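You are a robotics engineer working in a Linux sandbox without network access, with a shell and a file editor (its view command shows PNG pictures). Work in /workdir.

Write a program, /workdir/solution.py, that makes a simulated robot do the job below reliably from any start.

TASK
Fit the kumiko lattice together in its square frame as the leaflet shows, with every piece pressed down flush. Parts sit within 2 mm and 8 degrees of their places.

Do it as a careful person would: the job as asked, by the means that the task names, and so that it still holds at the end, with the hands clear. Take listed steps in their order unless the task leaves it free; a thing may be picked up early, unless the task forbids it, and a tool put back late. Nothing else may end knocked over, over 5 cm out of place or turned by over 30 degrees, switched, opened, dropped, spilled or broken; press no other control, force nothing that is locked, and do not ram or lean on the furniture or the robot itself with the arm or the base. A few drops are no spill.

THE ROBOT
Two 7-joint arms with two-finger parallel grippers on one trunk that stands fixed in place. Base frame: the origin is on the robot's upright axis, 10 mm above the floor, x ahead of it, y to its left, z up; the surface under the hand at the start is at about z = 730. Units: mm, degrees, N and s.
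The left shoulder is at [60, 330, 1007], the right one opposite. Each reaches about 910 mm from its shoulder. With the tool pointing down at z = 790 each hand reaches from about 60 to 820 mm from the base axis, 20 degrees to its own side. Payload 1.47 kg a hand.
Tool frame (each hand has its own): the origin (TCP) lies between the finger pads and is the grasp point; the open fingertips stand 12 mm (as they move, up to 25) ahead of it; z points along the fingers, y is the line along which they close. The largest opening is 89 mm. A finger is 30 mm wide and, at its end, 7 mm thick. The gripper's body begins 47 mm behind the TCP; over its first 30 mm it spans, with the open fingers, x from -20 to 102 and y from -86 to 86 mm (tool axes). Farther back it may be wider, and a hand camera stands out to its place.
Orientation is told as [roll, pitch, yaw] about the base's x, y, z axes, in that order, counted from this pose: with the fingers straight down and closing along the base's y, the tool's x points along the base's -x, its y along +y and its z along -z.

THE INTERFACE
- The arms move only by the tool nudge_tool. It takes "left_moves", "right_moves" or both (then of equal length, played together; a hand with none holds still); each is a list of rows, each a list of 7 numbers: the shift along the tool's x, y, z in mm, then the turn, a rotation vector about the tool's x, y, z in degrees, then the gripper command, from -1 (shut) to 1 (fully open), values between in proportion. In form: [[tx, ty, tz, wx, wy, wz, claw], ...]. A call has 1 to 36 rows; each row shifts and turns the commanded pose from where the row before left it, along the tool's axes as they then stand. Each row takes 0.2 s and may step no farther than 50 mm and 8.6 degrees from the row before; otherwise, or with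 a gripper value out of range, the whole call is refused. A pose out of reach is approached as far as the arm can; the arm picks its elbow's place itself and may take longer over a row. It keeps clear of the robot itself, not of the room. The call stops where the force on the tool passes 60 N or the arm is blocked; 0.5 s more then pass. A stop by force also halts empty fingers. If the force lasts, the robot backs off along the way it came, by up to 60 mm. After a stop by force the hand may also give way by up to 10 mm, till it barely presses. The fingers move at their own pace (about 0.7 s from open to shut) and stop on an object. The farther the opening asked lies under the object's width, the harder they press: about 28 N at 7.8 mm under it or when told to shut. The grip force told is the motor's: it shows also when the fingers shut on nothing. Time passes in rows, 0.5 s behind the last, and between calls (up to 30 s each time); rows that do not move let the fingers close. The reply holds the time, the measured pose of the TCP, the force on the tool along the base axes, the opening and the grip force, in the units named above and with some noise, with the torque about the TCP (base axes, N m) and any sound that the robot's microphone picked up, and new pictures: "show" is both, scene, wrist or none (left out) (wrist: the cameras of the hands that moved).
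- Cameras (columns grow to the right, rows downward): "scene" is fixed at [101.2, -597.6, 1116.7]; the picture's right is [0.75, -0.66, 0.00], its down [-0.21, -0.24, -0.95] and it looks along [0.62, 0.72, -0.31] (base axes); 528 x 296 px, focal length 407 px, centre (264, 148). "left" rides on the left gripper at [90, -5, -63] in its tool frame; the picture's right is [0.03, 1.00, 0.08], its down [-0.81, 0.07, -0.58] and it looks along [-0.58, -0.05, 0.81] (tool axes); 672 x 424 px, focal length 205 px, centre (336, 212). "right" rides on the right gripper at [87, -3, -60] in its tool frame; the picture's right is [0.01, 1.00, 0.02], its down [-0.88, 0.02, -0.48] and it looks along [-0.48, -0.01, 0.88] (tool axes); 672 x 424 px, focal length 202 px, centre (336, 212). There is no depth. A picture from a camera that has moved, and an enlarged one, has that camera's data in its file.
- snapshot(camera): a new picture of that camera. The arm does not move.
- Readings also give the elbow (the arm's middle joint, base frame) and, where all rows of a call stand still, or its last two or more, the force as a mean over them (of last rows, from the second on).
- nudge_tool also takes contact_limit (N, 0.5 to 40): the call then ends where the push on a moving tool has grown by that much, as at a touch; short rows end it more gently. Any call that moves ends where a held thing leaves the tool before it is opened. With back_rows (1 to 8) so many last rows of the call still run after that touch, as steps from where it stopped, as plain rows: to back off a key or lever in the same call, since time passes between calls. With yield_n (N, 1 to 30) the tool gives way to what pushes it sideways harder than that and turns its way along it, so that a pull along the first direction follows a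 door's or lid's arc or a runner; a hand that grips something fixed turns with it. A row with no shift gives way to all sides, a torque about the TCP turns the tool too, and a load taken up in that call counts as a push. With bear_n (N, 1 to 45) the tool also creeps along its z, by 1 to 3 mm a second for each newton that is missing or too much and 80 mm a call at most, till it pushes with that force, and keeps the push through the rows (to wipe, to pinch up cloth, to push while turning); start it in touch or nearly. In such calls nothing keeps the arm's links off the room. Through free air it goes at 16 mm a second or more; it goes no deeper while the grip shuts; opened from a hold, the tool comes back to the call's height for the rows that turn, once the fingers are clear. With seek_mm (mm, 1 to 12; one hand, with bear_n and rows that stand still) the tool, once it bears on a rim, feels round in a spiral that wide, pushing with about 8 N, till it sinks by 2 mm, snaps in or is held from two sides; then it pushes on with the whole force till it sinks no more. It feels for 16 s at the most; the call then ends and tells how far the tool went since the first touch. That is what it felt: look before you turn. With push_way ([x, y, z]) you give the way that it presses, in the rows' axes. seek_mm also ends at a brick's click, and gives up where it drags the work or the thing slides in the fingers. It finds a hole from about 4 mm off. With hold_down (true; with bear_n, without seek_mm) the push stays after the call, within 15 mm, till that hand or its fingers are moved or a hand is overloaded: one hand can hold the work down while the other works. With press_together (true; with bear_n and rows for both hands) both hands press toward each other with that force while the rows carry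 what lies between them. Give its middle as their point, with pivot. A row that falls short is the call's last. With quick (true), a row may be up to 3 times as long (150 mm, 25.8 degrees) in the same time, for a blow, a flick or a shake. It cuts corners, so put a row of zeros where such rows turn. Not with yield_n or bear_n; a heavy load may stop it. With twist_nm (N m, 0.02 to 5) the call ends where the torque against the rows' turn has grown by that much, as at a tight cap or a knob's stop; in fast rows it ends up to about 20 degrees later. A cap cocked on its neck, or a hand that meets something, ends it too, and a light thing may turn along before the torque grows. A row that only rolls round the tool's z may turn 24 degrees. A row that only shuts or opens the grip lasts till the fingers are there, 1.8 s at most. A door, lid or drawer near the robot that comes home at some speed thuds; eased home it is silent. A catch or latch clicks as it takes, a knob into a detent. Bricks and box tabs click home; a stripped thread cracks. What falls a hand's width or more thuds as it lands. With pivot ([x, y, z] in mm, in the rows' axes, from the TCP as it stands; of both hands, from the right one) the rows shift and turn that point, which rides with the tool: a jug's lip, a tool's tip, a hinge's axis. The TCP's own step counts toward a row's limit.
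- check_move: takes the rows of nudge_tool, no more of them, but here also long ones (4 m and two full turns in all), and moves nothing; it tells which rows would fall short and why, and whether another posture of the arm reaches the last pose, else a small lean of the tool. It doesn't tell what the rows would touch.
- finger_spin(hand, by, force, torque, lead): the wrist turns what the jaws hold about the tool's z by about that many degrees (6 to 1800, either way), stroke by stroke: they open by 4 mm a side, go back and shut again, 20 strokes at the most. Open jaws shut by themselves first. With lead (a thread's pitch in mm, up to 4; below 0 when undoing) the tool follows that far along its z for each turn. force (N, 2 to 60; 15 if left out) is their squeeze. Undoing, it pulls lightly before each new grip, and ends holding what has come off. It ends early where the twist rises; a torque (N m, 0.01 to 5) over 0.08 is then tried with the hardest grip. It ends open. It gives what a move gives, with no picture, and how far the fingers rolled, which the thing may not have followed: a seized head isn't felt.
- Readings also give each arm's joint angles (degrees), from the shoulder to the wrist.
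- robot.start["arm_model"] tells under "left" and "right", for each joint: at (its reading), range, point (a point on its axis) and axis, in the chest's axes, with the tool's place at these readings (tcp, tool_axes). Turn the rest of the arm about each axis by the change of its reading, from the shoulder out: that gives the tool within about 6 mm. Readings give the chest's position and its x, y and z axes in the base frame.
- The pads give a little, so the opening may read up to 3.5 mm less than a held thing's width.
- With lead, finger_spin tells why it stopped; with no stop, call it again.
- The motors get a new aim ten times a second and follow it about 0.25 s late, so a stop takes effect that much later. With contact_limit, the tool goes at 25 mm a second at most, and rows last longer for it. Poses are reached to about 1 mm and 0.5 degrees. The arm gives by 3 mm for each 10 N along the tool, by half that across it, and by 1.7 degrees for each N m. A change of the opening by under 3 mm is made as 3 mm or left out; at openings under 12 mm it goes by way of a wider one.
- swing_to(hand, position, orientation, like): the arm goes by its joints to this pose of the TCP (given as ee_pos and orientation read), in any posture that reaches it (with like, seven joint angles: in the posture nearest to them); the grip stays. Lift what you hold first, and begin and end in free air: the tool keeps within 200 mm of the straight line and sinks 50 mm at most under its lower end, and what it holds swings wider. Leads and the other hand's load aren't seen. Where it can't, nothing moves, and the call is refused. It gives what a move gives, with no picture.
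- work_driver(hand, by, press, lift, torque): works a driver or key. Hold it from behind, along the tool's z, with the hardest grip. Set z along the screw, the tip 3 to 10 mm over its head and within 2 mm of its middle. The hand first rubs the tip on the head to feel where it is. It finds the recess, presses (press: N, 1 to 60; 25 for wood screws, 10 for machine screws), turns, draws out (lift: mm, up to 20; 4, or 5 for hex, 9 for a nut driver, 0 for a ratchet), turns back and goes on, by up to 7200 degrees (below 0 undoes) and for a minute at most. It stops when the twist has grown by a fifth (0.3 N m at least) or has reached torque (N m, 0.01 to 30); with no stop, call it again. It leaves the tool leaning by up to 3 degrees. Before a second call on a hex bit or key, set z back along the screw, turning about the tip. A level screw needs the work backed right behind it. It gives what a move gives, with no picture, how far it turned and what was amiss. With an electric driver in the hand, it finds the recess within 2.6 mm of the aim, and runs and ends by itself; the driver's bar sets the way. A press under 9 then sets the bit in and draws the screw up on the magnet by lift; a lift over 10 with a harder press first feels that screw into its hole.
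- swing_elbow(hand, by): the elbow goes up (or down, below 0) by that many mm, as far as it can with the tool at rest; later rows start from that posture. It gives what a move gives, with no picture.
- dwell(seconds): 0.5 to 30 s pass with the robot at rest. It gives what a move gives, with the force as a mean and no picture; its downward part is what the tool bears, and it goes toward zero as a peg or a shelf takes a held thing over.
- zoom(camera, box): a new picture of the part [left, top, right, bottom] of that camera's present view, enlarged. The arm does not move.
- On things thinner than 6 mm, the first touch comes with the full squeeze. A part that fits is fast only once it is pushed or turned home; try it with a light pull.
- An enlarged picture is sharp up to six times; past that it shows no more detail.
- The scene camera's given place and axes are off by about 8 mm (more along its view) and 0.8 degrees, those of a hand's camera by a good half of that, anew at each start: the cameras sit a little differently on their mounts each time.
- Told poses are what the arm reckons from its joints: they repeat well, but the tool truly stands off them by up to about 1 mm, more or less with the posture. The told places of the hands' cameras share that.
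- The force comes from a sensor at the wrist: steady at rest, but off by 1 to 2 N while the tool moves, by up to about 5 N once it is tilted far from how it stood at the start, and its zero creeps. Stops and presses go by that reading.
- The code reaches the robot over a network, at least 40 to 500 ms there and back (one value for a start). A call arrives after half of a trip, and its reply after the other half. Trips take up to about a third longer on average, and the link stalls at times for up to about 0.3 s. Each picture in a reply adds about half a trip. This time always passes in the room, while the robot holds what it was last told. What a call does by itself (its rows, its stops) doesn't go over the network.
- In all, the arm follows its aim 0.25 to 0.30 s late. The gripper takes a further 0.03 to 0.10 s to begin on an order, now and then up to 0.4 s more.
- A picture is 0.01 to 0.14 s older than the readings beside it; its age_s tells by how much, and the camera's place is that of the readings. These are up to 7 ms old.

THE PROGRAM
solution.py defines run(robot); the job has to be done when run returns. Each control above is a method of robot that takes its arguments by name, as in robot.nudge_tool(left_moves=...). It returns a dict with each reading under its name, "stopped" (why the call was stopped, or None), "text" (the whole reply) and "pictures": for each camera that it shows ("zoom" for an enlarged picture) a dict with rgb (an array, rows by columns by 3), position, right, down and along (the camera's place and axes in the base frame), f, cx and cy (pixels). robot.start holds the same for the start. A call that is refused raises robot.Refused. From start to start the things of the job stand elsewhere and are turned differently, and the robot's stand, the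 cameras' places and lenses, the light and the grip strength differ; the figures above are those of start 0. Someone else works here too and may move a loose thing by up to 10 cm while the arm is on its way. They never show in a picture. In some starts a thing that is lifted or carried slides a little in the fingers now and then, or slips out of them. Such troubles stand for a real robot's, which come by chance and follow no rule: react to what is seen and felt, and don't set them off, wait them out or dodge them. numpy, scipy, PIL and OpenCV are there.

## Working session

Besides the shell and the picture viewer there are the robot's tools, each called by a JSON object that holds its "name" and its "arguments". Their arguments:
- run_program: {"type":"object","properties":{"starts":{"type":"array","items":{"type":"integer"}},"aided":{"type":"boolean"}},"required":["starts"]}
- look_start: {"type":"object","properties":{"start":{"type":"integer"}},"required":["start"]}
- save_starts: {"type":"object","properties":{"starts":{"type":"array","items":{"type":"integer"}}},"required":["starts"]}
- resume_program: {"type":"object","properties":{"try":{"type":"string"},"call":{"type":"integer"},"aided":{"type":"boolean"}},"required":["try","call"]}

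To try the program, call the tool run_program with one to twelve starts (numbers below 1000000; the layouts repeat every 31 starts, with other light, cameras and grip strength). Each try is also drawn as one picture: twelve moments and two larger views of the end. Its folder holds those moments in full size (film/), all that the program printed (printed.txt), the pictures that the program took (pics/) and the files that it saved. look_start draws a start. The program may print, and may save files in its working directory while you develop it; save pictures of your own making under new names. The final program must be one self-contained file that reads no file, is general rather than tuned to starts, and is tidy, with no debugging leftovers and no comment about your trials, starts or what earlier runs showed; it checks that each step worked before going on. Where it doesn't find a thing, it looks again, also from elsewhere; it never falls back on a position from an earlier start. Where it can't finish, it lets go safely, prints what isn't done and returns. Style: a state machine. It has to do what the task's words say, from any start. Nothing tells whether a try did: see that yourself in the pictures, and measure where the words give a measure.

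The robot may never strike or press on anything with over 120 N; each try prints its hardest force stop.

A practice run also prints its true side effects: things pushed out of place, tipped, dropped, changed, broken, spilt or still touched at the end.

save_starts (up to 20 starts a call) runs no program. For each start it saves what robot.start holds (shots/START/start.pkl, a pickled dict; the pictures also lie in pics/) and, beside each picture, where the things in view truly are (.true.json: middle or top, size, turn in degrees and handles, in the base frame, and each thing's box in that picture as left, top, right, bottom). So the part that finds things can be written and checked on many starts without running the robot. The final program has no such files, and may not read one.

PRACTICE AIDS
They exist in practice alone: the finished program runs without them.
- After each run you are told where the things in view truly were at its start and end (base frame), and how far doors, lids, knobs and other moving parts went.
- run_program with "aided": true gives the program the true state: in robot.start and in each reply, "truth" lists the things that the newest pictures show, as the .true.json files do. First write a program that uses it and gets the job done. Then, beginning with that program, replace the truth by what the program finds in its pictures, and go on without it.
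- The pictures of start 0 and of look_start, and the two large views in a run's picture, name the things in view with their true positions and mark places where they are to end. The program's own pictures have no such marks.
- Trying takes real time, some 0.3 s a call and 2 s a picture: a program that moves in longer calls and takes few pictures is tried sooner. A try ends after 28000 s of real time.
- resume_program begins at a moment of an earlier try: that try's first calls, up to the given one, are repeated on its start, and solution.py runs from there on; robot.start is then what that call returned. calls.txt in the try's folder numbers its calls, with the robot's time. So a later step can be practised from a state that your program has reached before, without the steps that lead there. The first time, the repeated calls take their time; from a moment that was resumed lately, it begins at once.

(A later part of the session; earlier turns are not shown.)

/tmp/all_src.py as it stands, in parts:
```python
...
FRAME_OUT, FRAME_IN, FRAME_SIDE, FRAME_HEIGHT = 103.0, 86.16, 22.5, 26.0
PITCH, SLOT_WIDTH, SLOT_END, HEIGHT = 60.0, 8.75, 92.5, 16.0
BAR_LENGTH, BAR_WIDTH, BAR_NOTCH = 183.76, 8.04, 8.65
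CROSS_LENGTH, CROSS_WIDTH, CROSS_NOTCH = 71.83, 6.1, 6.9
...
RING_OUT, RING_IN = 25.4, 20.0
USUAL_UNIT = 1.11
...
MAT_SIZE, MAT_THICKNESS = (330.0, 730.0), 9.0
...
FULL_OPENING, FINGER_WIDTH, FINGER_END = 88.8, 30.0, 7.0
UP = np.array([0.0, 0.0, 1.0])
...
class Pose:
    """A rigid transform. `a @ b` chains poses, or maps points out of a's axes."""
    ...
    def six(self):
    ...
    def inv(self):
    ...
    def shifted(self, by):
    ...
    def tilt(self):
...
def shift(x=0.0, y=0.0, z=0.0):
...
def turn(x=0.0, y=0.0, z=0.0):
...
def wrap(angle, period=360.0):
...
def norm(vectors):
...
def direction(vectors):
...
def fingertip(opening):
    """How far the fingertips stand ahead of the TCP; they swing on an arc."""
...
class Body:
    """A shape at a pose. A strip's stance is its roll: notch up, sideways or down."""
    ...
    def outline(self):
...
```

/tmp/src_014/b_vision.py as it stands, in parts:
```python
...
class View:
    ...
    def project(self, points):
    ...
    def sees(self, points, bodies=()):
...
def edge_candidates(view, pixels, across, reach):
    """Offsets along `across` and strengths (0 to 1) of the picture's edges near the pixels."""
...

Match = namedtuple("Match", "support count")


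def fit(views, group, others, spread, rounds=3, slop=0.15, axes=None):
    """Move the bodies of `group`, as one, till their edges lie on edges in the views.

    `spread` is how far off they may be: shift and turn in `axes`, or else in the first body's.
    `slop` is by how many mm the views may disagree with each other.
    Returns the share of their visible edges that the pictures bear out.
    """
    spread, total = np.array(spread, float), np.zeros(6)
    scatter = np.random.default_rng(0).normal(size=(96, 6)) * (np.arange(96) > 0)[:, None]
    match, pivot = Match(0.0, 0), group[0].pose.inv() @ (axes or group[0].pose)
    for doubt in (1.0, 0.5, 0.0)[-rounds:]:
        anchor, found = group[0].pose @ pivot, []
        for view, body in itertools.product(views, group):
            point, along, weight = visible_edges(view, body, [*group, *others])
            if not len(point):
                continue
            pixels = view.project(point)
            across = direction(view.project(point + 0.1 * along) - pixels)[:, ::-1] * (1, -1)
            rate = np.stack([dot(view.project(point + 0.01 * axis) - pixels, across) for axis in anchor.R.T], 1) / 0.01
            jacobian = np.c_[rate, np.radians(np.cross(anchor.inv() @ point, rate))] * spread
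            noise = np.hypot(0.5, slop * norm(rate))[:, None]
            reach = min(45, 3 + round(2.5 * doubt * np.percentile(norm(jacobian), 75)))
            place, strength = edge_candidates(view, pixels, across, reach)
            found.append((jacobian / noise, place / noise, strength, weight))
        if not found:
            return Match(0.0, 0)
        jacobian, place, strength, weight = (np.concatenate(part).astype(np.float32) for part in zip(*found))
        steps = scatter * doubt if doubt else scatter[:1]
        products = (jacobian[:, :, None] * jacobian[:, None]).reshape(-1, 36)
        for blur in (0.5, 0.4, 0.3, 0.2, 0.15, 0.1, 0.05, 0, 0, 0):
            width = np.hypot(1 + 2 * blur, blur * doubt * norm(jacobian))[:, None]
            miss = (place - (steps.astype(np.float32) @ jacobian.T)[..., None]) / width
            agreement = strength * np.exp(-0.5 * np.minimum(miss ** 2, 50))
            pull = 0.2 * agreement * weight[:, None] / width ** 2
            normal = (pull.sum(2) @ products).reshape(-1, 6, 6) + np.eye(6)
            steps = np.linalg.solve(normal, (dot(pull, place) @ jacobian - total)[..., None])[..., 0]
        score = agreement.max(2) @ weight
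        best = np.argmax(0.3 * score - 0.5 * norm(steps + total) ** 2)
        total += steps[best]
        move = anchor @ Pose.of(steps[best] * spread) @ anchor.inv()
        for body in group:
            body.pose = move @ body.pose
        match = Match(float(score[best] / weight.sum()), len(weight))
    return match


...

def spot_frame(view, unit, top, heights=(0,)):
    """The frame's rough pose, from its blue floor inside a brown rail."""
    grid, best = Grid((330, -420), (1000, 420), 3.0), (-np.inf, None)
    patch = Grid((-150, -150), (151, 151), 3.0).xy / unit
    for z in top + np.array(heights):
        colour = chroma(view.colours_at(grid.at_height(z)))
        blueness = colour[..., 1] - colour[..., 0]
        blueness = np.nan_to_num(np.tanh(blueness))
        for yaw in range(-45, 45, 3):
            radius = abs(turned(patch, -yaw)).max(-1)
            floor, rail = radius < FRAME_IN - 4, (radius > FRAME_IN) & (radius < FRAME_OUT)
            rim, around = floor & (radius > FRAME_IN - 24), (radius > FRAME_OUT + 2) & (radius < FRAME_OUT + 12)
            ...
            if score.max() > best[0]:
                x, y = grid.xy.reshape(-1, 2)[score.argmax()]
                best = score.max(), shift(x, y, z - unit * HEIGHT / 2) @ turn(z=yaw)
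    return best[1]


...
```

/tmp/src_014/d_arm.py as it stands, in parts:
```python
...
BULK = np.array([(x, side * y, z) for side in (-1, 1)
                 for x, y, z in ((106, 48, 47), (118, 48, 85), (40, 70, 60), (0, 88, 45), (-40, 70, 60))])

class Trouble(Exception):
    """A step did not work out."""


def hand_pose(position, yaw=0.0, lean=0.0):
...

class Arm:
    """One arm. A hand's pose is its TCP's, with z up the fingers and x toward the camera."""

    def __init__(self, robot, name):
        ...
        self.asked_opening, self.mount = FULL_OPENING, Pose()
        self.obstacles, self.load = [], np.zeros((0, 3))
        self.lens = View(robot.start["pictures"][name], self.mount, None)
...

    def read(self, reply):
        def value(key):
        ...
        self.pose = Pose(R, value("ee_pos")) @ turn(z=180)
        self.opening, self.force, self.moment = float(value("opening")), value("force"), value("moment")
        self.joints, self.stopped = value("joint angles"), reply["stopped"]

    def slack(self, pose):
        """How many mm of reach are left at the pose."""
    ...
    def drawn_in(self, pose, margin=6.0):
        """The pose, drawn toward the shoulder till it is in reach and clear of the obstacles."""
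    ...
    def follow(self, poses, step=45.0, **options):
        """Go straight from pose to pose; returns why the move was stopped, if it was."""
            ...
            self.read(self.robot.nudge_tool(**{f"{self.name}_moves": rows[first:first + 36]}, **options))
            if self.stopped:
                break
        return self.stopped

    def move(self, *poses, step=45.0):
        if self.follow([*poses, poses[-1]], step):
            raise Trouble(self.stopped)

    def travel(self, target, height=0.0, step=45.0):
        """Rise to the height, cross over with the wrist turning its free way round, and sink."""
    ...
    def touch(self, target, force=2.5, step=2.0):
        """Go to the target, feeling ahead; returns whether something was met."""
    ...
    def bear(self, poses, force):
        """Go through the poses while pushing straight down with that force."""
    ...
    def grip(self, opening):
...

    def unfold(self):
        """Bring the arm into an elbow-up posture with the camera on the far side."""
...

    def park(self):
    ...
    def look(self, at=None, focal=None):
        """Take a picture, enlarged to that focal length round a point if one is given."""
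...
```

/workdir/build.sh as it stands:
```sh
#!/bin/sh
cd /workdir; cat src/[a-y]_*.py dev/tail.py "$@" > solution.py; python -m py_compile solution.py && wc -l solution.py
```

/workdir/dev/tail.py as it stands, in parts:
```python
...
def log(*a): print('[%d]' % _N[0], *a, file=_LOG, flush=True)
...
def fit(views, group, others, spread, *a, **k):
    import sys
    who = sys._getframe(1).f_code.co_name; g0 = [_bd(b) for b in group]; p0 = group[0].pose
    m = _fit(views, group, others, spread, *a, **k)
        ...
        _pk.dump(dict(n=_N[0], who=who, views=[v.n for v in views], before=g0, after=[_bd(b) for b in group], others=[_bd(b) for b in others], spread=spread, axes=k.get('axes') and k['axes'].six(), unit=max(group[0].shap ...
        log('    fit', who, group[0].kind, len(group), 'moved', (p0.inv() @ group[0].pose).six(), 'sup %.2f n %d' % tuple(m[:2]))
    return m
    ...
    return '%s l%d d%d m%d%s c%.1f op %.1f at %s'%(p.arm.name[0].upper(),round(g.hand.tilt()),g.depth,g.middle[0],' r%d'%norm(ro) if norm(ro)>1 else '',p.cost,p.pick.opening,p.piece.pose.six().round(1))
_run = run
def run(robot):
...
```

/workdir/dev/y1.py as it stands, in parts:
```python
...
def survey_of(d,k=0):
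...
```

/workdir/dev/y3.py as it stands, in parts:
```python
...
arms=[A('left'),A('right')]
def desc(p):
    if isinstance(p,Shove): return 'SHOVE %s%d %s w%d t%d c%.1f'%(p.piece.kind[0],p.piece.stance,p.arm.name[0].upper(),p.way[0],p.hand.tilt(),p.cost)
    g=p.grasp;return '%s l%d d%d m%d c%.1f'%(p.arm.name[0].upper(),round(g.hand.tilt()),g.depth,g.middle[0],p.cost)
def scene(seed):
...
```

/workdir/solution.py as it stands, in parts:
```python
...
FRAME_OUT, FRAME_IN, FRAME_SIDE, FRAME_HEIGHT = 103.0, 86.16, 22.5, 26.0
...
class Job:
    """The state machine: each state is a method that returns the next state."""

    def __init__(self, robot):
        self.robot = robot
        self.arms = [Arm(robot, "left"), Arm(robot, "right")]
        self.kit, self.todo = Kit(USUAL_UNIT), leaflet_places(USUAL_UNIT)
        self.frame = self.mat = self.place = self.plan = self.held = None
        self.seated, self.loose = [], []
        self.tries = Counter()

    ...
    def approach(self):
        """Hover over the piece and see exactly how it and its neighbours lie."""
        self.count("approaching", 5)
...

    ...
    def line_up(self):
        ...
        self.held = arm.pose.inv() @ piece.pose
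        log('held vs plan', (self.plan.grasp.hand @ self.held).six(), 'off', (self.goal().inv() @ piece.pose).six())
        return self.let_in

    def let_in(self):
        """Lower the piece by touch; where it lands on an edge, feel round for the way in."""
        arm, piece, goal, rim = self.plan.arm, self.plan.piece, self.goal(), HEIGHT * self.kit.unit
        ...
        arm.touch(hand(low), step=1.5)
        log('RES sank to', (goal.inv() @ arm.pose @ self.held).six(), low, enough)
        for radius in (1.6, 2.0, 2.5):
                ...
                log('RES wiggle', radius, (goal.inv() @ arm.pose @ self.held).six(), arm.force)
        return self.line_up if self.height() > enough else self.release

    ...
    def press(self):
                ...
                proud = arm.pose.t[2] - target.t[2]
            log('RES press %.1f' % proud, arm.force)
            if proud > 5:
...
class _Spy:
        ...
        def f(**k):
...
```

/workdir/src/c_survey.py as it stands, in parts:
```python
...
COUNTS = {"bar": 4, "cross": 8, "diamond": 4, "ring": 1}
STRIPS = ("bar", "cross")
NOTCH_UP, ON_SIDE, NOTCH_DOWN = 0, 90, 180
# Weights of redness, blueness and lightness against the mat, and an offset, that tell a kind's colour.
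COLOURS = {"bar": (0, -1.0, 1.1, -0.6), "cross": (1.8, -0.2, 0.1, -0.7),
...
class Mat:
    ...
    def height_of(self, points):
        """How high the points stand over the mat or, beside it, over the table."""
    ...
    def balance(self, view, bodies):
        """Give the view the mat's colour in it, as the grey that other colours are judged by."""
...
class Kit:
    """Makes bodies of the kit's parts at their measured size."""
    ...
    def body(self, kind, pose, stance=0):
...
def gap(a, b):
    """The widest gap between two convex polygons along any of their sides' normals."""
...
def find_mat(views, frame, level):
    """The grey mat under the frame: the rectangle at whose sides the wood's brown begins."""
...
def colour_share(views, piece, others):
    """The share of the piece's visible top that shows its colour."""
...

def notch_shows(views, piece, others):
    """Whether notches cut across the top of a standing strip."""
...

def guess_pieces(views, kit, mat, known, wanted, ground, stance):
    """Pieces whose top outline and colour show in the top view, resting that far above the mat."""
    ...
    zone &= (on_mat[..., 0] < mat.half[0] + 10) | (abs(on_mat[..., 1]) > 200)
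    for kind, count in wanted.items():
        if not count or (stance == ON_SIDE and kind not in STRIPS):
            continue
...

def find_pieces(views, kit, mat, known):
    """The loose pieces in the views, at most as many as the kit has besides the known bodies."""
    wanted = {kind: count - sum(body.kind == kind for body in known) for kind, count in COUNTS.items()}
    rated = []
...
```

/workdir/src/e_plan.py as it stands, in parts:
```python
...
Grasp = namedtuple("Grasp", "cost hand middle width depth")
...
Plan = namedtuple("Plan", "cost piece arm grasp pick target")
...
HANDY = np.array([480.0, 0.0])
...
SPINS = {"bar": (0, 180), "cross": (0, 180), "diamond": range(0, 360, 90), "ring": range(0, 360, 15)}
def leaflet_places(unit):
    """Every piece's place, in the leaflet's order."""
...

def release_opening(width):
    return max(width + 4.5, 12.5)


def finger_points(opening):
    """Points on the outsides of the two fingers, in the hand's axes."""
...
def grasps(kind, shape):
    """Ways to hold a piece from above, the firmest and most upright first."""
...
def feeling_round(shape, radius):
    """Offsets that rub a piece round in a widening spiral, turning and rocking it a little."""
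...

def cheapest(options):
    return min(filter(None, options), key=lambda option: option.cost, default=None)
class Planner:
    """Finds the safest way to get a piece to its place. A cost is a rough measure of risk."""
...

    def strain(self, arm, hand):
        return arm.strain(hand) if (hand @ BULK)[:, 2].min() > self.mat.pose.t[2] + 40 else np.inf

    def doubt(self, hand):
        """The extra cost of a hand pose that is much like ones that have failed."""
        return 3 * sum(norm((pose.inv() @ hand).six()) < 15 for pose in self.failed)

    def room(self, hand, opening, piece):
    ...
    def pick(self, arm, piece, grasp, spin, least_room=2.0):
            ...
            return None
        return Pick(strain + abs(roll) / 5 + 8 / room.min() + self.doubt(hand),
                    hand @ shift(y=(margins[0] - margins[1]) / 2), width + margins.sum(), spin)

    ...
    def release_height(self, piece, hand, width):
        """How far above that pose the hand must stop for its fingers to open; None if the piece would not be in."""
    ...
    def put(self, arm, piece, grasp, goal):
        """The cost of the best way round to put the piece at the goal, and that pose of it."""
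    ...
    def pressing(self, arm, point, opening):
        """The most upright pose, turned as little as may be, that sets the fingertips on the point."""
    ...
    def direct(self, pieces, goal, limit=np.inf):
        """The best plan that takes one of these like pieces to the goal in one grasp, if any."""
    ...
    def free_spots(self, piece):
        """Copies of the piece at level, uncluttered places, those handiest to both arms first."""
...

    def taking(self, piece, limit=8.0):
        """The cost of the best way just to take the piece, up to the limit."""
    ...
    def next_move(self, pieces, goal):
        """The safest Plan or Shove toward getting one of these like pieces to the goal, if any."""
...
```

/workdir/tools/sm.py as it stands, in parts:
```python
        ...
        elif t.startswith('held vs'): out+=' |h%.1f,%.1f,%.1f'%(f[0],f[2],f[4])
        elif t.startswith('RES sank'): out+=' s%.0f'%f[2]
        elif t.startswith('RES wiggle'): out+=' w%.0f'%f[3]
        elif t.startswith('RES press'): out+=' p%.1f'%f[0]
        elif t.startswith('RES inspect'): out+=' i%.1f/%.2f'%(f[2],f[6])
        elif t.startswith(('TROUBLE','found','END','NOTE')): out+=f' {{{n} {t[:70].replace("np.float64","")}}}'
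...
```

```bash
cd /workdir
python - <<'EOF'
p='src/b_vision.py';s=open(p).read()
s=s.replace('''def spot_frame(view, unit, top, heights=(0,)):
    """The frame's rough pose, from its blue floor inside a brown rail."""''','''def spot_frame(view, unit, heights):
    """The frame's rough pose, at one of these heights, from its blue floor inside a brown rail."""''')
s=s.replace("for z in top + np.array(heights):","for z in heights:").replace("shift(x, y, z - unit * HEIGHT / 2) @ turn(z=yaw)","shift(x, y, z) @ turn(z=yaw)")
s=s.replace('''Match = namedtuple("Match", "support count")


''','')
s=s.replace("match, pivot = Match(0.0, 0), group","support, pivot = 0.0, group").replace("            return Match(0.0, 0)","            return 0.0")
s=s.replace('''        match = Match(float(score[best] / weight.sum()), len(weight))
    return match''','''        support = float(score[best] / weight.sum())
    return support''')
open(p,'w').write(s)

p='src/c_survey.py';s=open(p).read()
i=s.index('def notch_shows');j=s.index('def guess_pieces')
s=s[:i]+'''def cut_strength(views, strip, others, places):
    """How clearly (0 to 1) edges run across the strip's top at these places along it."""
    points = strip.pose @ [(x, 0, strip.shape.high[2]) for x in places]
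    strengths = [0.0]
    for view in views:
        seen = points[view.sees(points, others)]
        if len(seen):
            pixels = view.project(seen)
            along = direction(view.project(seen + strip.pose.R[:, 0]) - pixels)
            strengths.extend(edge_candidates(view, pixels, along, 2)[1][:, 0])
    return np.mean(strengths)


def fit_piece(views, piece, others, spread, slop):
    """Fit a loose piece; a strip on its side may have its notches on either hand."""
    twins = [Body(piece.kind, piece.shape, piece.pose @ turn(z=spin), piece.stance)
             for spin in ((0, 180) if piece.stance == ON_SIDE else (0,))]
    supports = [fit(views, [twin], others, spread, slop=slop) for twin in twins]
    piece.pose = twins[np.argmax(supports)].pose
    return max(supports) * colour_share(views, piece, others) ** 0.7


def confirm(views, kit, piece, others, level):
    """Fit a guessed piece in the views that look most steeply down on it: (rating, piece)."""
    views = [view for view in views if view.sees(piece.pose @ piece.shape.top_edges[:, 0], others).mean() > 0.5]
    views = sorted(views, key=lambda view: -direction(view.pose.t - piece.pose.t)[2])[:4]
    length = piece.shape.high[0]
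    swing = np.degrees(2.5 / length)
    spread = (3, 3, 0.3, 0.2, 0.05 * swing, swing) if level else (3, 3, 3, 5, 1.5 * swing, swing)
    if piece.kind in STRIPS and piece.stance != ON_SIDE:
        fit(views, [piece], others, spread, slop=0.8)
        notched = cut_strength(views, piece, others, kit.unit * NOTCH_SIDES[piece.kind]) > 0.15
        piece = kit.body(piece.kind, piece.pose, NOTCH_UP if notched else NOTCH_DOWN)
    rating = fit_piece(views, piece, others, spread, 0.8)
    if piece.kind in STRIPS:
        rating *= min(1, *(0.3 + 3 * cut_strength(views, piece, others, [end]) for end in (-length, length)))
    return rating, piece


def refit(views, piece, others, mat):
    """Fit a surveyed piece in close views, and rate the fit."""
    points = piece.pose @ piece.shape.vertices
    beyond = mat.beyond(points)
    level = piece.pose.tilt() < 1 and mat.height_of(points).min() < 3 and (beyond.min() > 0 or beyond.mean() < -8)
    swing = np.degrees(2.5 / piece.shape.high[0])
    spread = (3, 3, 0.7, 0.3, 0.1 * swing, swing) if level else (3, 3, 1.5, 3, swing, swing)
    return fit_piece(views, piece, others, spread, 0.15)


'''+s[j:]
s=s.replace('''# Weights of redness''','''NOTCH_SIDES = {"bar": np.add.outer([-PITCH, PITCH], [-BAR_NOTCH, BAR_NOTCH]).ravel() / 2,
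               "cross": np.array([-CROSS_NOTCH, CROSS_NOTCH]) / 2}
# The rating (0 to 1) from which a fitted piece counts as seen.
SEEN = 0.35
# Weights of redness''')
i=s.index('def find_pieces')
s=s[:i]+'''def missing(bodies):
    """How many pieces of each kind the kit has besides these."""
    return Counter(COUNTS) - Counter(body.kind for body in bodies)


def best_pieces(rated, known):
    """The best rated pieces that stand apart, at most as many as are missing."""
    pieces = []
    for rating, piece in sorted(rated, key=lambda entry: -entry[0]):
        piece.info = rating
        apart = all(gap(piece.outline(), other.outline()) > -2 for other in pieces)
        if rating > SEEN and apart and missing(known + pieces)[piece.kind]:
            pieces.append(piece)
        elif apart: REJ.append(piece)
    return pieces


def find_pieces(views, kit, mat, known):
    """The loose pieces that lie on the mat, on the table or across the mat's edge."""
    rated = []
    for sunk, stance in itertools.product((0, 0.5, 1), (NOTCH_DOWN, ON_SIDE)):
        for guess in guess_pieces(views, kit, mat, known, -sunk * MAT_THICKNESS, stance):
            middle, nearest = mat.beyond(guess.pose.t), mat.beyond(guess.pose @ guess.shape.vertices).min()
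            if {0: middle < 5, 0.5: middle > -5 and nearest < 3, 1: nearest > -5}[sunk]:
                rated.append(confirm(views, kit, guess, known, level=sunk != 0.5))
    return best_pieces(rated, known)
REJ=[]
'''
s=s.replace("def guess_pieces(views, kit, mat, known, wanted, ground, stance):","def guess_pieces(views, kit, mat, known, ground, stance):")
s=s.replace('''    for kind, count in wanted.items():
        if not count or (stance == ON_SIDE and kind not in STRIPS):''','''    for kind, count in missing(known).items():
        if stance == ON_SIDE and kind not in STRIPS:''')
open(p,'w').write(s)

p='src/d_arm.py';s=open(p).read()
s=s.replace("self.obstacles, self.load = [], np.zeros((0, 3))","self.obstacles, self.load, self.load_width = [], NO_LOAD, 0.0")
s=s.replace('''

class Trouble''','''NO_LOAD = np.zeros((0, 3))


class Trouble''')
s=s.replace('''        self.opening, self.force, self.moment = float(value("opening")), value("force"), value("moment")
        self.joints, self.stopped = value("joint angles"), reply["stopped"]
''','''        self.opening, self.joints, self.stopped = float(value("opening")), value("joint angles"), reply["stopped"]
''')
s=s.replace('''            if self.stopped:
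                break
        return self.stopped

    def move(self, *poses, step=45.0):
        if self.follow([*poses, poses[-1]], step):
            raise Trouble(self.stopped)
''','''            if self.opening < self.load_width - 3:
                self.load, self.load_width = NO_LOAD, 0.0
                raise Trouble("the piece slipped out of the fingers")
            if self.stopped:
                break
        return self.stopped

    def is_at(self, pose):
        miss = (pose.inv() @ self.pose).six()
        return norm(miss[:3]) < 8 and norm(miss[3:]) < 3

    def move(self, *poses, step=45.0):
        """Go through the poses in free air, and make sure of arriving."""
        for way in (poses, poses[-1:]):
            if self.follow([*way, way[-1]], step):
                raise Trouble(self.stopped)
            if self.is_at(way[-1]):
                return
        raise Trouble("the arm fell short of a pose")

    def rise(self, height):
        """Draw the hand straight up, even if parting from what it touched stops it at first."""
        target = self.pose.shifted(UP * height)
        if self.follow([target], 6.0):
            self.move(target, step=6.0)
''')
s=s.replace('''    def unfold(self):''','''    def take(self, width, load):
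        """Shut the fingers on a piece; `load` is its corners in the hand's axes. Returns whether it is held."""
        opening = self.asked_opening
        self.grip(0)
        if abs(self.opening - width) > 2:
            self.grip(opening)
            return False
        self.load, self.load_width = load, width
        return True

    def let_go(self):
        opening, self.load, self.load_width = release_opening(self.load_width), NO_LOAD, 0.0
        self.grip(opening)

    def unfold(self):''')
s=s.replace('''class Arm:''','''def release_opening(width):
    return max(width + 4.5, 12.5)


class Arm:''')
open(p,'w').write(s)

p='src/e_plan.py';s=open(p).read()
s=s.replace('''def release_opening(width):
    return max(width + 4.5, 12.5)


''','')
s=s.replace('''    def strain(self, arm, hand):
        return arm.strain(hand) if (hand @ BULK)[:, 2].min() > self.mat.pose.t[2] + 40 else np.inf

    def doubt(self, hand):
        """The extra cost of a hand pose that is much like ones that have failed."""
        return 3 * sum(norm((pose.inv() @ hand).six()) < 15 for pose in self.failed)
''','''    def strain(self, arm, hand):
        """The cost of a hand pose; it is higher where poses much like it have failed."""
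        if (hand @ BULK)[:, 2].min() < self.mat.pose.t[2] + 40:
            return np.inf
        return arm.strain(hand) + 2 * sum(norm(pose.t - hand.t) < 15 for pose in self.failed)
''')
s=s.replace(" + self.doubt(hand),\n                    hand @",",\n                    hand @").replace(" + self.doubt(hand)","")
s=s.replace('''    def taking(self''','''    def resting_place(self, arm, piece, grasp):
        """A free pose at which the arm can set down the piece that it holds."""
        for spot in self.free_spots(piece):
            cost, target = self.put(arm, piece, grasp, spot.pose)
            if cost < 1:
                return target
        raise Trouble("there is no room to set a piece down")

    def clearing(self, piece):
        """A plan that just moves the piece to a free and handy spot."""
        return cheapest(self.direct([piece], spot.pose) for spot in itertools.islice(self.free_spots(piece), 0, 30, 10))

    def turning(self, strip, stance):
        """A plan that takes the strip by one end, so that handing it over rolls it toward that stance."""
        options = []
        for grasp, arm, spin in itertools.product(grasps(strip.kind, strip.shape), self.arms, SPINS[strip.kind]):
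            nearer = abs(handed_stance(strip.stance, arm, spin) - stance) < abs(strip.stance - stance)
            pick = nearer and grasp.middle[0] < -20 and grasp.hand.R[0, 2] < 0.01 and self.pick(arm, strip, grasp, spin)
            options.append(pick and Plan(grasp.cost + pick.cost, strip, arm, grasp, pick, None))
        return cheapest(options)

    def taking(self''')
s=s.replace('''def cheapest(''','''def handed_stance(stance, giver, spin):
    """The stance of a strip once it has been passed from one hand to the other."""
    return int(abs(wrap(stance + giver.side * (90 if spin else -90))))


def cheapest(''')
open(p,'w').write(s)
EOF
cat > src/f_job.py <<'EOF'


# ----------------------------------------------------------------- the job

USUAL_TOP = 775.0
# Where the left hand looks for the frame, till it sees it.
FIRST_LOOKS = [(580, 80, 1000), (520, -40, 1000), (560, 220, 1000)]
# Hand poses (offset from the frame's top, yaw, lean) from which the left camera is calibrated; the right mirrors them.
CALIBRATION_POSES = [((-75, 0, 55), 0, 25), ((-40, 60, 90), -85, 0), ((-80, 0, 100), 55, 10), ((-60, 20, 100), -25, 45)]
# Rounds of spots, from the frame's middle, that the left camera surveys; the right mirrors them.
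SURVEY_ROUNDS = [[(-90, 110), (90, 110), (90, 320), (-90, 320)], [(0, 50), (0, 220), (0, 430), (-210, 360), (-210, 120)]]
# How far apart, along a strip, two hands hold it.
HAND_SPACING = 48.0
SETBACKS_PER_PIECE = 6


class Job:
    """The state machine: each state is a method that returns the next state.

    unfold > calibrate > survey > choose > ... > review > finish, and from choose:
      approach > grasp > carry > line_up > let_in > release > press > inspect   seats a piece,
      approach > grasp > set_down                                               moves it for a better grasp,
      approach > grasp > hand_over                                              rights a strip that has toppled,
      shove > survey                                                            frees one that is hemmed in.
    Trouble in any state leads to recover > survey.
    """

    def __init__(self, robot):
        self.robot = robot
        self.arms = [Arm(robot, "left"), Arm(robot, "right")]
        self.kit, self.frame, self.mat, self.loose = Kit(USUAL_UNIT), None, None, []
        self.todo, self.done = leaflet_places(USUAL_UNIT), []
        # The work in hand: which arm has which piece by which grasp, and the pose that it is to bring it to.
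        self.arm, self.piece, self.hold, self.target = self.arms[0], None, None, None
        self.place = self.plan = self.after_grasp = None
        self.tries, self.failed, self.setbacks, self.reviews = Counter(), [], 0, 0

    def run(self):
        state = self.unfold
        while state:
            try:
                log('STATE', state.__name__, self.place and self.place.name)
                state = state()
            except (Trouble, self.robot.Refused) as trouble:
                log('TROUBLE', trouble)
                print(f"Setback in {state.__name__}: {trouble}")
                self.setbacks += 1
                state = None if state == self.finish else self.finish if self.setbacks > SETBACKS_PER_PIECE else self.recover
        print(f"Not done: {', '.join(place.name for place in self.todo)}." if self.todo else "The lattice is complete.")

    # -- helpers

    def count(self, what, limit):
        self.tries[what] += 1
        if self.tries[what] > limit:
            raise Trouble(f"{what} did not succeed")

    def other(self, arm):
        return self.arms[1 - self.arms.index(arm)]

    def seated(self, place):
        return self.kit.body(place.kind, self.frame.pose @ place.pose, place.stance)

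    def lattice(self):
        return [self.frame, *map(self.seated, self.done)]

    def around(self, piece, reach=60.0):
        return [body for body in self.lattice() + self.loose
                if body is not piece and gap(body.outline(), piece.outline()) < reach]

    def planner(self):
        return Planner(self.arms, self.mat, self.lattice(), self.loose, self.failed)

    def open_places(self):
        """The places that the leaflet's present step still has to fill."""
        return [place for place in self.todo if place.step == self.todo[0].step]

    def goal(self, place, like):
        """A piece's pose in that place, the way round that is most like the given pose."""
        goals = [self.frame.pose @ place.pose @ turn(z=spin) for spin in SPINS[place.kind]]
        return min(goals, key=lambda goal: abs(wrap(goal.yaw() - like.yaw())))

    def height(self):
        """How far the piece in hand hangs above its target."""
        return (self.target.inv() @ self.arm.pose @ self.hold.hand.inv()).t[2]

    def bring(self, arm, target):
        """Bring a hand and its load to the target, over everything, with the other hand out of the way."""
        self.other(arm).park()
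        top = max(body.top() for body in [self.frame, *self.loose]) if self.frame else USUAL_TOP
        hang = max(-(arm.load @ pose.R[2]).min(initial=-29) for pose in (arm.pose, target))
        arm.travel(target, top + hang + 16, 30.0 if arm.load_width else 45.0)

    def look_at(self, piece):
        view = self.arm.look(piece.pose.t, 320 if piece.shape.high[0] < 60 else 205)
        return self.mat.balance(view, [self.frame])

    def fit_lattice(self, views, others, pose, spread=1.5, slop=0.15):
        """Fit the frame and the seated pieces, starting from that pose; returns whether they were seen."""
        before, level = self.frame.pose, self.mat.pose.t[2] + (FRAME_HEIGHT - HEIGHT / 2) * self.kit.unit
        self.frame.pose = shift(*pose.t[:2], level) @ turn(z=before.yaw() + wrap(pose.yaw() - before.yaw(), 90))
        seen = fit(views, self.lattice(), others, (spread, spread, 0.8, 0.2, 0.2, spread / 2), slop=slop) > 0.42
        if not seen:
            self.frame.pose = before
        return seen

    def take(self, arm, piece, hold):
        """Shut the arm's fingers on the piece; returns whether it is now the piece in hand."""
        taken = arm.take(hold.width, hold.hand.inv() @ piece.shape.vertices)
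        if taken:
            self.arm, self.piece, self.hold = arm, piece, hold
        return taken

    def let_go(self):
        self.arm.let_go()
        self.piece.pose = self.target
        self.arm.rise(self.hold.depth + 4)

    # -- states: getting to know the scene

    def unfold(self):
        for arm in self.arms:
            arm.unfold()
        return self.calibrate

    def calibrate(self):
        """Measure the empty frame from many sides, and with it how the cameras sit on the hands."""
        sightings = []

        def sight(arm, pose):
            self.bring(arm, arm.drawn_in(pose.shifted(UP * 6 * self.setbacks), 20))
            view = arm.look()
            frame = self.kit.body("frame", spot_frame(view, self.kit.unit, USUAL_TOP + np.arange(-40, 41, 10)))
            fit([view], [frame], [], (4, 4, 6, 0.7, 0.7, 2))
            if fit([view], [frame], [], (3, 3, 4, 0.7, 0.7, 1.5)) < 0.42:
                return None
            seen = view.pose.inv() @ frame.pose
            sightings.append((self.arms.index(arm), view.told, Pose(seen.R, seen.t / self.kit.unit)))
            return frame.pose

        rough = next(filter(None, (sight(self.arms[0], hand_pose(spot, 0, 25)) for spot in FIRST_LOOKS)), None)
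        if not rough:
            raise Trouble("the frame is not to be seen")
        for arm, (offset, yaw, lean) in itertools.product(self.arms, CALIBRATION_POSES):
            sight(arm, hand_pose(np.r_[rough.t[:2], USUAL_TOP] + np.multiply(offset, (1, arm.side, 1)), yaw * arm.side, lean))
        while min(sum(sighting[0] == hand for sighting in sightings) for hand in (0, 1)) >= 3:
            unit, pose, mounts, misses = calibrate(sightings)
            log('cal', unit * 206, pose.six(), misses)
            if misses.max() < 1.8:
                self.arms[0].mount, self.arms[1].mount = mounts
                self.kit, self.todo = Kit(unit), leaflet_places(unit)
                self.frame = self.kit.body("frame", pose)
                return self.survey
            del sightings[misses.argmax()]
        raise Trouble("the pictures of the frame disagree")

    def survey(self):
        """Find the mat, the frame and the loose pieces; look from more sides if any are missing."""
        views, centre = [], self.frame.pose.t
        for spots in SURVEY_ROUNDS:
            for arm, (x, y) in itertools.product(reversed(self.arms), spots):
                spot = centre + (x - 8 * self.setbacks, y * arm.side, 0)
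                self.bring(arm, arm.drawn_in(hand_pose(spot + (-60, 0, 220), 0, 20), 20))
                views.append(arm.look(spot - UP * 10, 340))
            if not self.mat:
                self.mat = find_mat(views, self.frame, centre[2] - (FRAME_HEIGHT - HEIGHT / 2) * self.kit.unit)
                for arm in self.arms:
                    arm.obstacles = [self.mat.leaflet]
            near = sorted(views, key=lambda view: norm(view.pose.t - centre))[:4]
            guesses = itertools.chain([self.frame.pose], (spot_frame(view, self.kit.unit, centre[2:]) for view in near))
            if not any(self.fit_lattice(near, [], guess, 3.0, 0.8) for guess in guesses):
                raise Trouble("the frame is not to be seen")
            known = self.lattice()
            for view in views:
                self.mat.balance(view, known)
            self.loose = find_pieces(views, self.kit, self.mat, known, map(self.seated, self.open_places()))
            log('found', len(self.loose), [(p.kind[0], p.stance, round(float(p.info), 2)) for p in self.loose[-3:]], [(p.kind[0], p.stance, round(float(p.info), 2)) for p in REJ[:2]]); REJ.clear()
            if missing(known + self.loose).total() <= bool(self.arm.load_width):
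                break
        return self.choose

    def choose(self):
        """Decide what to do next."""
        if not self.todo:
            return self.review
        self.count("getting hold of a piece", 10)
        planner, places = self.planner(), self.open_places()
        if self.arm.load_width:
            self.target = planner.resting_place(self.arm, self.piece, self.hold)
            return self.set_down
        kind, stance = places[0].kind, places[0].stance
        on_frame = [piece for piece in self.loose if gap(piece.outline(), self.frame.outline()) < -4]
        pieces = on_frame or [piece for piece in self.loose if piece.kind == kind]
        ready = [piece for piece in pieces if (piece.kind, piece.stance) == (kind, stance)]
        if not pieces:
            raise Trouble(f"no piece for the {places[0].name} is to be seen")
        for place, piece in itertools.product(places, ready):
            if (abs((self.goal(place, piece.pose).inv() @ piece.pose).six()) < (3, 3, 4, 8, 8, 8)).all():
                self.loose.remove(piece)
                self.place, self.arm = place, max(self.arms, key=lambda arm: arm.slack(piece.pose))
                return self.press
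        for place in places if ready else []:
            goal = self.frame.pose @ place.pose
            self.place, self.plan = place, planner.next_move(ready, goal)
            if isinstance(self.plan, Shove):
                return self.shove
            if self.plan:
                self.after_grasp = self.carry if norm(self.plan.target.t - goal.t) < 1 else self.set_down
                return self.approach
        for piece in sorted((piece for piece in pieces if piece not in ready), key=lambda piece: piece.stance != ON_SIDE):
            self.plan = piece.kind == kind and planner.turning(piece, stance) or planner.clearing(piece)
            if self.plan:
                self.after_grasp = self.set_down if self.plan.target else self.hand_over
                return self.approach
        raise Trouble(f"there is no way to take a piece for the {places[0].name}")

    # -- states: getting hold of a piece

    def shove(self):
        """Slide a strip along its length with the shut fingertips."""
        _, _, self.arm, hand, way = self.plan
        log('plan', desc(self.plan))
        self.failed.append(hand)
        self.arm.asked_opening = 0.0
        self.bring(self.arm, hand.shifted(UP * 40))
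        if self.arm.touch(hand.shifted(UP * 30), step=4.0) or self.arm.touch(hand, 3.0) and self.arm.pose.t[2] > hand.t[2] + 3:
            raise Trouble("the fingers landed on something")
        self.arm.touch(hand.shifted(way), 4.0, 4.0)
        self.arm.move(self.arm.pose.shifted(-2 * direction(way)))
        self.arm.rise(30)
        return self.survey

    def approach(self):
        """Hover over the piece and see exactly how it and its neighbours lie."""
        self.count("grasping", 8)
        _, piece, self.arm, grasp, planned, self.target = self.plan
        log('plan', desc(self.plan))
        self.arm.asked_opening = planned.opening
        self.bring(self.arm, planned.hand.shifted(UP * (grasp.depth + 18)))
        view = self.look_at(piece)
        for neighbour in self.around(piece, 22):
            if neighbour in self.loose:
                refit([view], neighbour, self.around(neighbour), self.mat)
        rating = refit([view], piece, self.around(piece), self.mat)
        log('RES seen %.2f' % rating)
        if rating < SEEN - 0.1:
            self.failed.append(planned.hand)
            raise Trouble("the piece is not where it was")
        pick = self.planner().pick(self.arm, piece, grasp, planned.spin, least_room=1.5)
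        if not pick or pick.cost > planned.cost + 2.5 or norm((planned.hand.inv() @ pick.hand).six()) > 20:
            return self.choose
        self.plan = self.plan._replace(pick=pick)
        return self.grasp

    def grasp(self):
        """Feel down beside the piece and shut the fingers on it."""
        _, piece, arm, grasp, pick, _ = self.plan
        arm.asked_opening = pick.opening
        arm.move(pick.hand.shifted(UP * (grasp.depth + 14)))
        if not arm.touch(pick.hand.shifted(UP * (grasp.depth + 3)), 3.0, 4.0):
            arm.touch(pick.hand, 3.0)
        short = grasp.hand.inv() @ grasp.middle - arm.pose.inv() @ piece.pose @ turn(z=pick.spin) @ grasp.middle
        hold = grasp._replace(hand=grasp.hand @ shift(short[0], 0, short[2]))
        blocked = arm.pose.t[2] - pick.hand.t[2] > max(2, grasp.depth / 4)
        if blocked or not self.take(arm, piece, hold):
            log('NOTE grasp missed', blocked)
            self.failed.append(pick.hand)
            arm.rise(grasp.depth + 4)
            return self.choose
        self.loose.remove(piece)
        arm.move(arm.pose.shifted(UP * 8), step=4.0)
        askew = piece.kind in STRIPS and arm.opening > grasp.width + 0.9
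        return self.choose if askew and self.tries["grasping"] < 3 else self.after_grasp

    def set_down(self):
        """Lay the piece in hand on a free spot."""
        hand = self.target @ self.hold.hand
        self.bring(self.arm, hand.shifted(UP * 26))
        self.arm.touch(hand.shifted(UP * 12), step=4.0)
        if not self.arm.touch(hand.shifted(-UP * 12)) or self.height() > 11:
            self.failed.append(hand)
            raise Trouble("the piece did not come to rest")
        self.let_go()
        self.loose.append(self.piece)
        return self.choose

    def hand_over(self):
        """Roll a strip by a quarter turn, by passing it between hands that stand at right angles."""
        giver, taker, meeting = self.arm, self.other(self.arm), shift(*HANDY, self.frame.top() + 45)
        self.bring(giver, meeting @ turn(x=-45 * giver.side) @ self.hold.hand)
        stance = handed_stance(self.piece.stance, giver, self.plan.pick.spin)
        strip = self.kit.body(self.piece.kind, giver.pose @ self.hold.hand.inv() @ turn(x=90 * giver.side), stance)
        _, width, height = 2 * strip.shape.high
        middle = np.array([self.hold.middle[0] + HAND_SPACING, 0, 0])
        hold = Grasp(0, shift(middle[0], 0, 2 - height / 2 + fingertip(width)), middle, width, height - 2)
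        taker.asked_opening = width + 16
        taker.travel(strip.pose @ hold.hand @ shift(z=90))
        taker.move(strip.pose @ hold.hand @ shift(z=30))
        if taker.touch(strip.pose @ hold.hand, 4.0, 3.0) or not self.take(taker, strip, hold):
            taker.move(taker.pose @ shift(z=90))
            raise Trouble("the other hand missed the strip")
        giver.let_go()
        giver.move(giver.pose @ shift(z=20), giver.pose @ shift(z=90), step=20.0)
        return self.choose

    # -- states: seating a piece

    def carry(self):
        hand, rim = self.target @ self.hold.hand, HEIGHT * self.kit.unit
        self.bring(self.arm, hand.shifted(UP * (rim + 16)))
        self.arm.touch(hand.shifted(UP * (rim + 5)), step=4.0)
        return self.line_up

    def line_up(self):
        """See the lattice, and how the piece sits in the hand, in the same pictures."""
        self.count("letting the piece in", 3)
        arm, piece = self.arm, self.piece
        piece.pose = arm.pose @ self.hold.hand.inv()
        views = [arm.look(), arm.look(piece.pose.t + arm.pose.R[:, 0] * (45 if piece.kind == "bar" else 8), 420)]
        if not self.fit_lattice(views, [piece], self.frame.pose):
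            raise Trouble("the frame is not where it was")
        slid, pads = self.kit.body(piece.kind, piece.pose.shifted(-3 * UP), piece.stance), arm.pose @ shift(z=-18)
        firm = fit(views, [piece], self.lattice(), (1.5, 0.5, 1, 0.5, 0.8, 0.4), axes=pads)
        if fit(views, [slid], self.lattice(), (5, 0.5, 4.5, 0.5, 3, 0.4), axes=pads) > firm + 0.05:
            piece.pose = slid.pose
        self.hold, self.target = self.hold._replace(hand=piece.pose.inv() @ arm.pose), self.goal(self.place, piece.pose)
        log('held vs plan', (self.plan.grasp.hand @ self.hold.hand.inv()).six(), 'off', (self.target.inv() @ piece.pose).six())
        return self.let_in

    def let_in(self):
        """Lower the piece by touch; where it lands on an edge, feel round for the way in."""
        arm, rim = self.arm, HEIGHT * self.kit.unit

        def hand(height, offset=Pose()):
            return self.target @ shift(z=height) @ offset @ self.hold.hand

        low = self.planner().release_height(self.piece, hand(0), self.hold.width)
        low = min(self.hold.depth, rim if low is None else low)
        enough = min(low + 3, rim - 3.2)
        if self.height() > rim + 3:
            arm.move(hand(rim + 2), step=1.5)
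        arm.touch(hand(low), step=1.5)
        log('RES sank to', (self.target.inv() @ arm.pose @ self.hold.hand.inv()).six(), low, enough)
        for radius in (1.6, 2.0, 2.5):
            if self.height() > enough:
                arm.bear([hand(self.height(), offset) for offset in feeling_round(self.piece.shape, radius)], 2.5)
                log('RES wiggle', radius, (self.target.inv() @ arm.pose @ self.hold.hand.inv()).six())
        if self.height() > enough:
            self.failed.append(hand(0))
            return self.line_up
        return self.release

    def release(self):
        """Let go. A lower bar is first centred in its slots, since its notches guide the upper ones."""
        if (self.piece.kind, self.piece.stance) == ("bar", NOTCH_UP):
            for _ in range(2):
                self.arm.bear([self.target @ shift(z=self.height()) @ self.hold.hand] * 3, 3.0)
        self.let_go()
        return self.press

    def press(self):
        """Press the piece down with the fingertips, and feel that it is flush."""
        arm, piece = self.arm, self.seated(self.place)
        opening = 0 if piece.kind in STRIPS else 2 * (RING_IN - 1.5) * self.kit.unit
        arm.grip(opening)
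        self.other(arm).park()
        for share in (-0.55, 0.55) if piece.kind == "bar" or (piece.kind, piece.stance) == ("cross", NOTCH_UP) else (0,):
            flush = self.planner().pressing(arm, piece.pose @ (piece.shape.high * (share, 0, 1)), opening)
            arm.travel(flush.shifted(UP * 20), flush.t[2] + 20)
            arm.touch(flush.shifted(-UP), step=2.5)
            for force in (10.0, 20.0):
                if arm.pose.t[2] - flush.t[2] < 5 or piece.kind not in STRIPS:
                    arm.bear([arm.pose] * 6, force)
                proud = arm.pose.t[2] - flush.t[2]
                log('RES press %.1f' % proud)
                if proud < FLUSH:
                    break
            else:
                piece.pose = piece.pose.shifted(UP * max(proud, 5))
                self.loose.append(piece)
                arm.rise(15)
                return self.choose
        arm.rise(15)
        return self.inspect

    def inspect(self):
        """See that the piece sits in its place."""
        arm, piece = self.arm, self.seated(self.place)
        arm.asked_opening = FULL_OPENING
        arm.travel(arm.drawn_in(hand_pose(piece.pose.t + UP * 60, arm.pose.yaw(), 15) @ shift(-35)), arm.pose.t[2])
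        view = self.look_at(piece)
        self.fit_lattice([view], [piece], self.frame.pose)
        piece, swing = self.seated(self.place), np.degrees(1.5 / piece.shape.high[0])
        rating = fit_piece([view], piece, self.lattice(), (0.5, 0.5, 2, 1, swing, swing / 2), 0.15)
        log('RES inspect', (self.seated(self.place).pose.inv() @ piece.pose).six(), '%.2f' % rating)
        if rating < SEEN - 0.1 or norm(piece.pose.t - self.seated(self.place).pose.t) > 4:
            raise Trouble(f"the {self.place.name} is not in its place")
        self.todo.remove(self.place)
        self.done.append(self.place)
        self.tries, self.failed, self.setbacks = Counter(), [], 0
        return self.choose

    # -- states: setbacks and the end

    def recover(self):
        """Draw the hand out of the work, and look at everything afresh."""
        self.tries.clear()
        if not self.frame:
            return self.unfold
        if self.arm.touch(self.arm.pose.shifted(UP * 25), 8.0, 3.0) and self.arm.load_width:
            self.arm.let_go()
        return self.survey

    def review(self):
        """See that every piece is still in its place."""
        self.reviews += 1
        self.bring(self.arm, self.arm.drawn_in(hand_pose(self.frame.pose.t + (-60, 0, 150), 0, 20), 20))
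        view = self.look_at(self.frame)
        self.fit_lattice([view], [], self.frame.pose)
        shares = [colour_share([view], piece, [self.frame]) for piece in map(self.seated, self.done)]
        log('NOTE review', np.sort(shares)[:4])
        self.todo = sorted((place for place, share in zip(self.done, shares) if share < 0.25), key=lambda place: place.step)
        self.done = [place for place in self.done if place not in self.todo]
        return self.survey if self.todo and self.reviews < 3 else self.finish

    def finish(self):
        """Lay down anything that is still held, and take the hands away."""
        for arm in (self.arm, self.other(self.arm)):
            if arm.load_width:
                arm.touch(arm.pose.shifted(UP * (self.mat.pose.t[2] - arm.pose.t[2])), step=4.0)
                arm.let_go()
                arm.rise(20)
            arm.park()


def run(robot):
    Job(robot).run()
EOF
python - <<'EOF'
p='/workdir/src/f_job.py';s=open(p).read()
s=s.replace("SETBACKS_PER_PIECE = 6","# A piece that is felt to stand less than this many mm proud is flush.\nFLUSH = 1.9\nSETBACKS_PER_PIECE = 6")
open(p,'w').write(s)
p='/workdir/src/c_survey.py';s=open(p).read()
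s=s.replace('''def find_pieces(views, kit, mat, known):
    """The loose pieces that lie on the mat, on the table or across the mat's edge."""
    rated = []''','''def find_pieces(views, kit, mat, known, expected):
    """The loose pieces on the mat, on the table or across the mat's edge, and those of `expected` that are there."""
    rated = [confirm(views, kit, guess, known, level=False) for guess in expected]''')
open(p,'w').write(s)
p='/workdir/dev/tail.py';s=open(p).read()
s=s.replace("'sup %.2f n %d' % tuple(m[:2])","'sup %.2f' % m")
s=s.replace("""    who = sys._getframe(1).f_code.co_name; g0""","""    fr = sys._getframe(1)
    while fr.f_code.co_name in ('<listcomp>', 'fit_piece'): fr = fr.f_back
    who = fr.f_code.co_name; g0""")
s=s.replace("""def desc(p):
""","""def desc(p):
    if isinstance(p,Shove): return 'SHOVE %s%d %s w%d t%d c%.1f op at %s'%(p.piece.kind[0],p.piece.stance,p.arm.name[0].upper(),p.way[0],p.hand.tilt(),p.cost,p.piece.pose.six().round(1))
""")
s=s.replace("_run = run","""_isat = Arm.is_at
def _isat2(self, pose):
    m = (pose.inv() @ self.pose).six()
    if norm(m[:3]) > 5 or norm(m[3:]) > 2: log('NOTE miss', m.round(1))
    return _isat(self, pose)
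Arm.is_at = _isat2
_run = run""")
open(p,'w').write(s)
EOF
./build.sh; python --version; grep -n "rounds" src/*.py
```

```text
1575 solution.py
Python 3.13.15
src/b_vision.py:91:def fit(views, group, others, spread, rounds=3, slop=0.15, axes=None):
src/b_vision.py:101:    for doubt in (1.0, 0.5, 0.0)[-rounds:]:
```

```bash
cd /workdir && python - <<'EOF'
p='src/b_vision.py';s=open(p).read()
s=s.replace("rounds=3, ","").replace("[-rounds:]","")
open(p,'w').write(s)
p='src/e_plan.py';s=open(p).read()
s=s.replace("norm(pose.t - hand.t) < 15 for pose in self.failed","norm((pose.t - hand.t)[:2]) < 10 for pose in self.failed").replace("it is higher where poses much like it have failed","it is higher at spots where a hand has failed before")
open(p,'w').write(s)
p='src/f_job.py';s=open(p).read()
i=s.index('    def press(self)');j=s.index('    def inspect(self)')
s=s[:i]+'''    def press(self):
        """Press the piece down and feel that it is flush; in doubt, compare it with the frame's rail."""
        piece, unit = self.seated(self.place), self.kit.unit
        opening = 0 if piece.kind in STRIPS else 2 * (RING_IN - 1.5) * unit
        self.other(self.arm).park()
        for share in (-0.55, 0.55) if piece.kind == "bar" or (piece.kind, piece.stance) == ("cross", NOTCH_UP) else (0,):
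            point = piece.pose @ (piece.shape.high * (share, 0, 1))
            proud = self.press_on(point, opening)
            if FLUSH < proud < 5:
                rail = self.frame.pose @ (unit * np.array([-(FRAME_IN + FRAME_OUT) / 2, 0, HEIGHT / 2]))
                proud = self.press_on(point, opening, 20.0) - self.press_on(rail, 0, 20.0)
            if proud > FLUSH:
                piece.pose = piece.pose.shifted(UP * max(proud, 5))
                self.loose.append(piece)
                return self.choose
        return self.inspect

'''+s[j:]
s=s.replace('''    # -- states: getting to know''','''    def press_on(self, point, opening, force=10.0):
        """Press on the point with the fingertips; returns how much higher than that they came to rest."""
        arm, hand = self.arm, self.planner().pressing(self.arm, point, opening)
        if arm.asked_opening != opening:
            arm.grip(opening)
        arm.travel(hand.shifted(UP * 20), hand.t[2] + 20)
        arm.touch(hand.shifted(-UP), step=2.5)
        if opening or arm.pose.t[2] - hand.t[2] < 5:
            arm.bear([arm.pose] * 6, force)
        proud = arm.pose.t[2] - hand.t[2]
        log('RES press %.1f' % proud)
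        arm.rise(12)
        return proud

    # -- states: getting to know''')
s=s.replace("FLUSH = 1.9","FLUSH = 1.5")
s=s.replace('''        if self.height() > enough:
            self.failed.append(hand(0))
            return self.line_up
        return self.release''','''        return self.line_up if self.height() > enough else self.release''')
s=s.replace('''            self.failed.append(planned.hand)
''','').replace('''            self.failed.append(hand)
            raise Trouble("the piece did not''','''            raise Trouble("the piece did not''')
s=s.replace('''        if self.arm.touch(self.arm.pose.shifted(UP * 25), 8.0, 3.0) and self.arm.load_width:
            self.arm.let_go()
''','''        arm = self.arm
        self.failed.append(arm.pose)
        if arm.pose.t[2] < self.frame.top() + 50 and arm.touch(arm.pose.shifted(UP * 25), 8.0, 3.0) and arm.load_width:
            arm.let_go()
''')
s=s.replace('''                self.bring(arm, arm.drawn_in(hand_pose(spot + (-60''','''                arm.asked_opening = 0.0 if arm.load_width else FULL_OPENING
                self.bring(arm, arm.drawn_in(hand_pose(spot + (-60''')
s=s.replace("arm.pose.shifted(UP * 25), 8.0","arm.pose.shifted(UP * 30), 8.0")
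open(p,'w').write(s)
p='tools/sm.py';s=open(p).read()
s=s.replace("        elif t.startswith('RES sank')","        elif t.startswith('RES seen'): out+=' v%.2f'%f[0]\n        elif t.startswith('RES sank')")
open(p,'w').write(s)
EOF
cat > tools/ev.py <<'EOF'
#!/usr/bin/env python
# ev.py BATCH : one line per start: events, extremes
import sys,re,glob
for d in sorted(glob.glob(f'/workdir/runs/{sys.argv[1]}*')):
    v=[];p=[];i=[];w=0;h=[];ev=[];t=0;F=0
    for l in open(d+'/log.txt'):
        m=re.match(r'\[(\d+)\] (.*)',l)
        if not m: continue
        n,s=m.groups();f=[float(x) for x in re.findall(r'-?\d+\.?\d*(?:e[-+]?\d+)?',s)]
        if s.startswith('RES seen'): v.append(f[0])
        elif s.startswith('RES press'): p.append(f[0])
        elif s.startswith('RES inspect'): i.append((f[6],sum(x*x for x in f[:3])**.5))
        elif s.startswith('RES wiggle') and f[0]>1.7: ev.append(f'w{f[0]}@{n}')
        elif s.startswith('held vs') and (f[0]**2+f[2]**2)**.5>2.5: ev.append(f'slid{f[2]:.0f}@{n}')
        elif s.startswith('STATE') and s.split()[1] in ('shove','set_down','hand_over'): ev.append(f'{s.split()[1]}@{n}')
        elif s.startswith('found'): ev.append(f'found{f[0]:.0f}')
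        elif s.startswith('NOTE review'): ev.append('rev%.2f'%f[0])
        elif s.startswith(('TROUBLE','NOTE')): ev.append('{%s %s}'%(n,s[:80]))
        elif ' t ' in s and ' F [' in s: t=float(s.split(' t ')[1].split()[0]);F=max(F,sum(float(x)**2 for x in s.split(' F [')[1].split(']')[0].split(','))**.5)
    last=open(d+'/printed.txt').read().strip().split('\n')[-1][:60]
    print(d.split('start')[1],f'[{n}] {t:.0f}s F{F:.0f}','v%.2f'%min(v,default=9),'p%.1f..%.1f'%(min(p,default=0),max(p,default=0)),'i%.2f/%.1f'%(min([x[0] for x in i],default=9),max([x[1] for x in i],default=0)),' '.join(ev),'=>',last)
EOF
chmod +x tools/ev.py; ./build.sh; python -m pyflakes solution.py 2>&1 | head
```

```text
1579 solution.py
python3.13: No module named pyflakes
```

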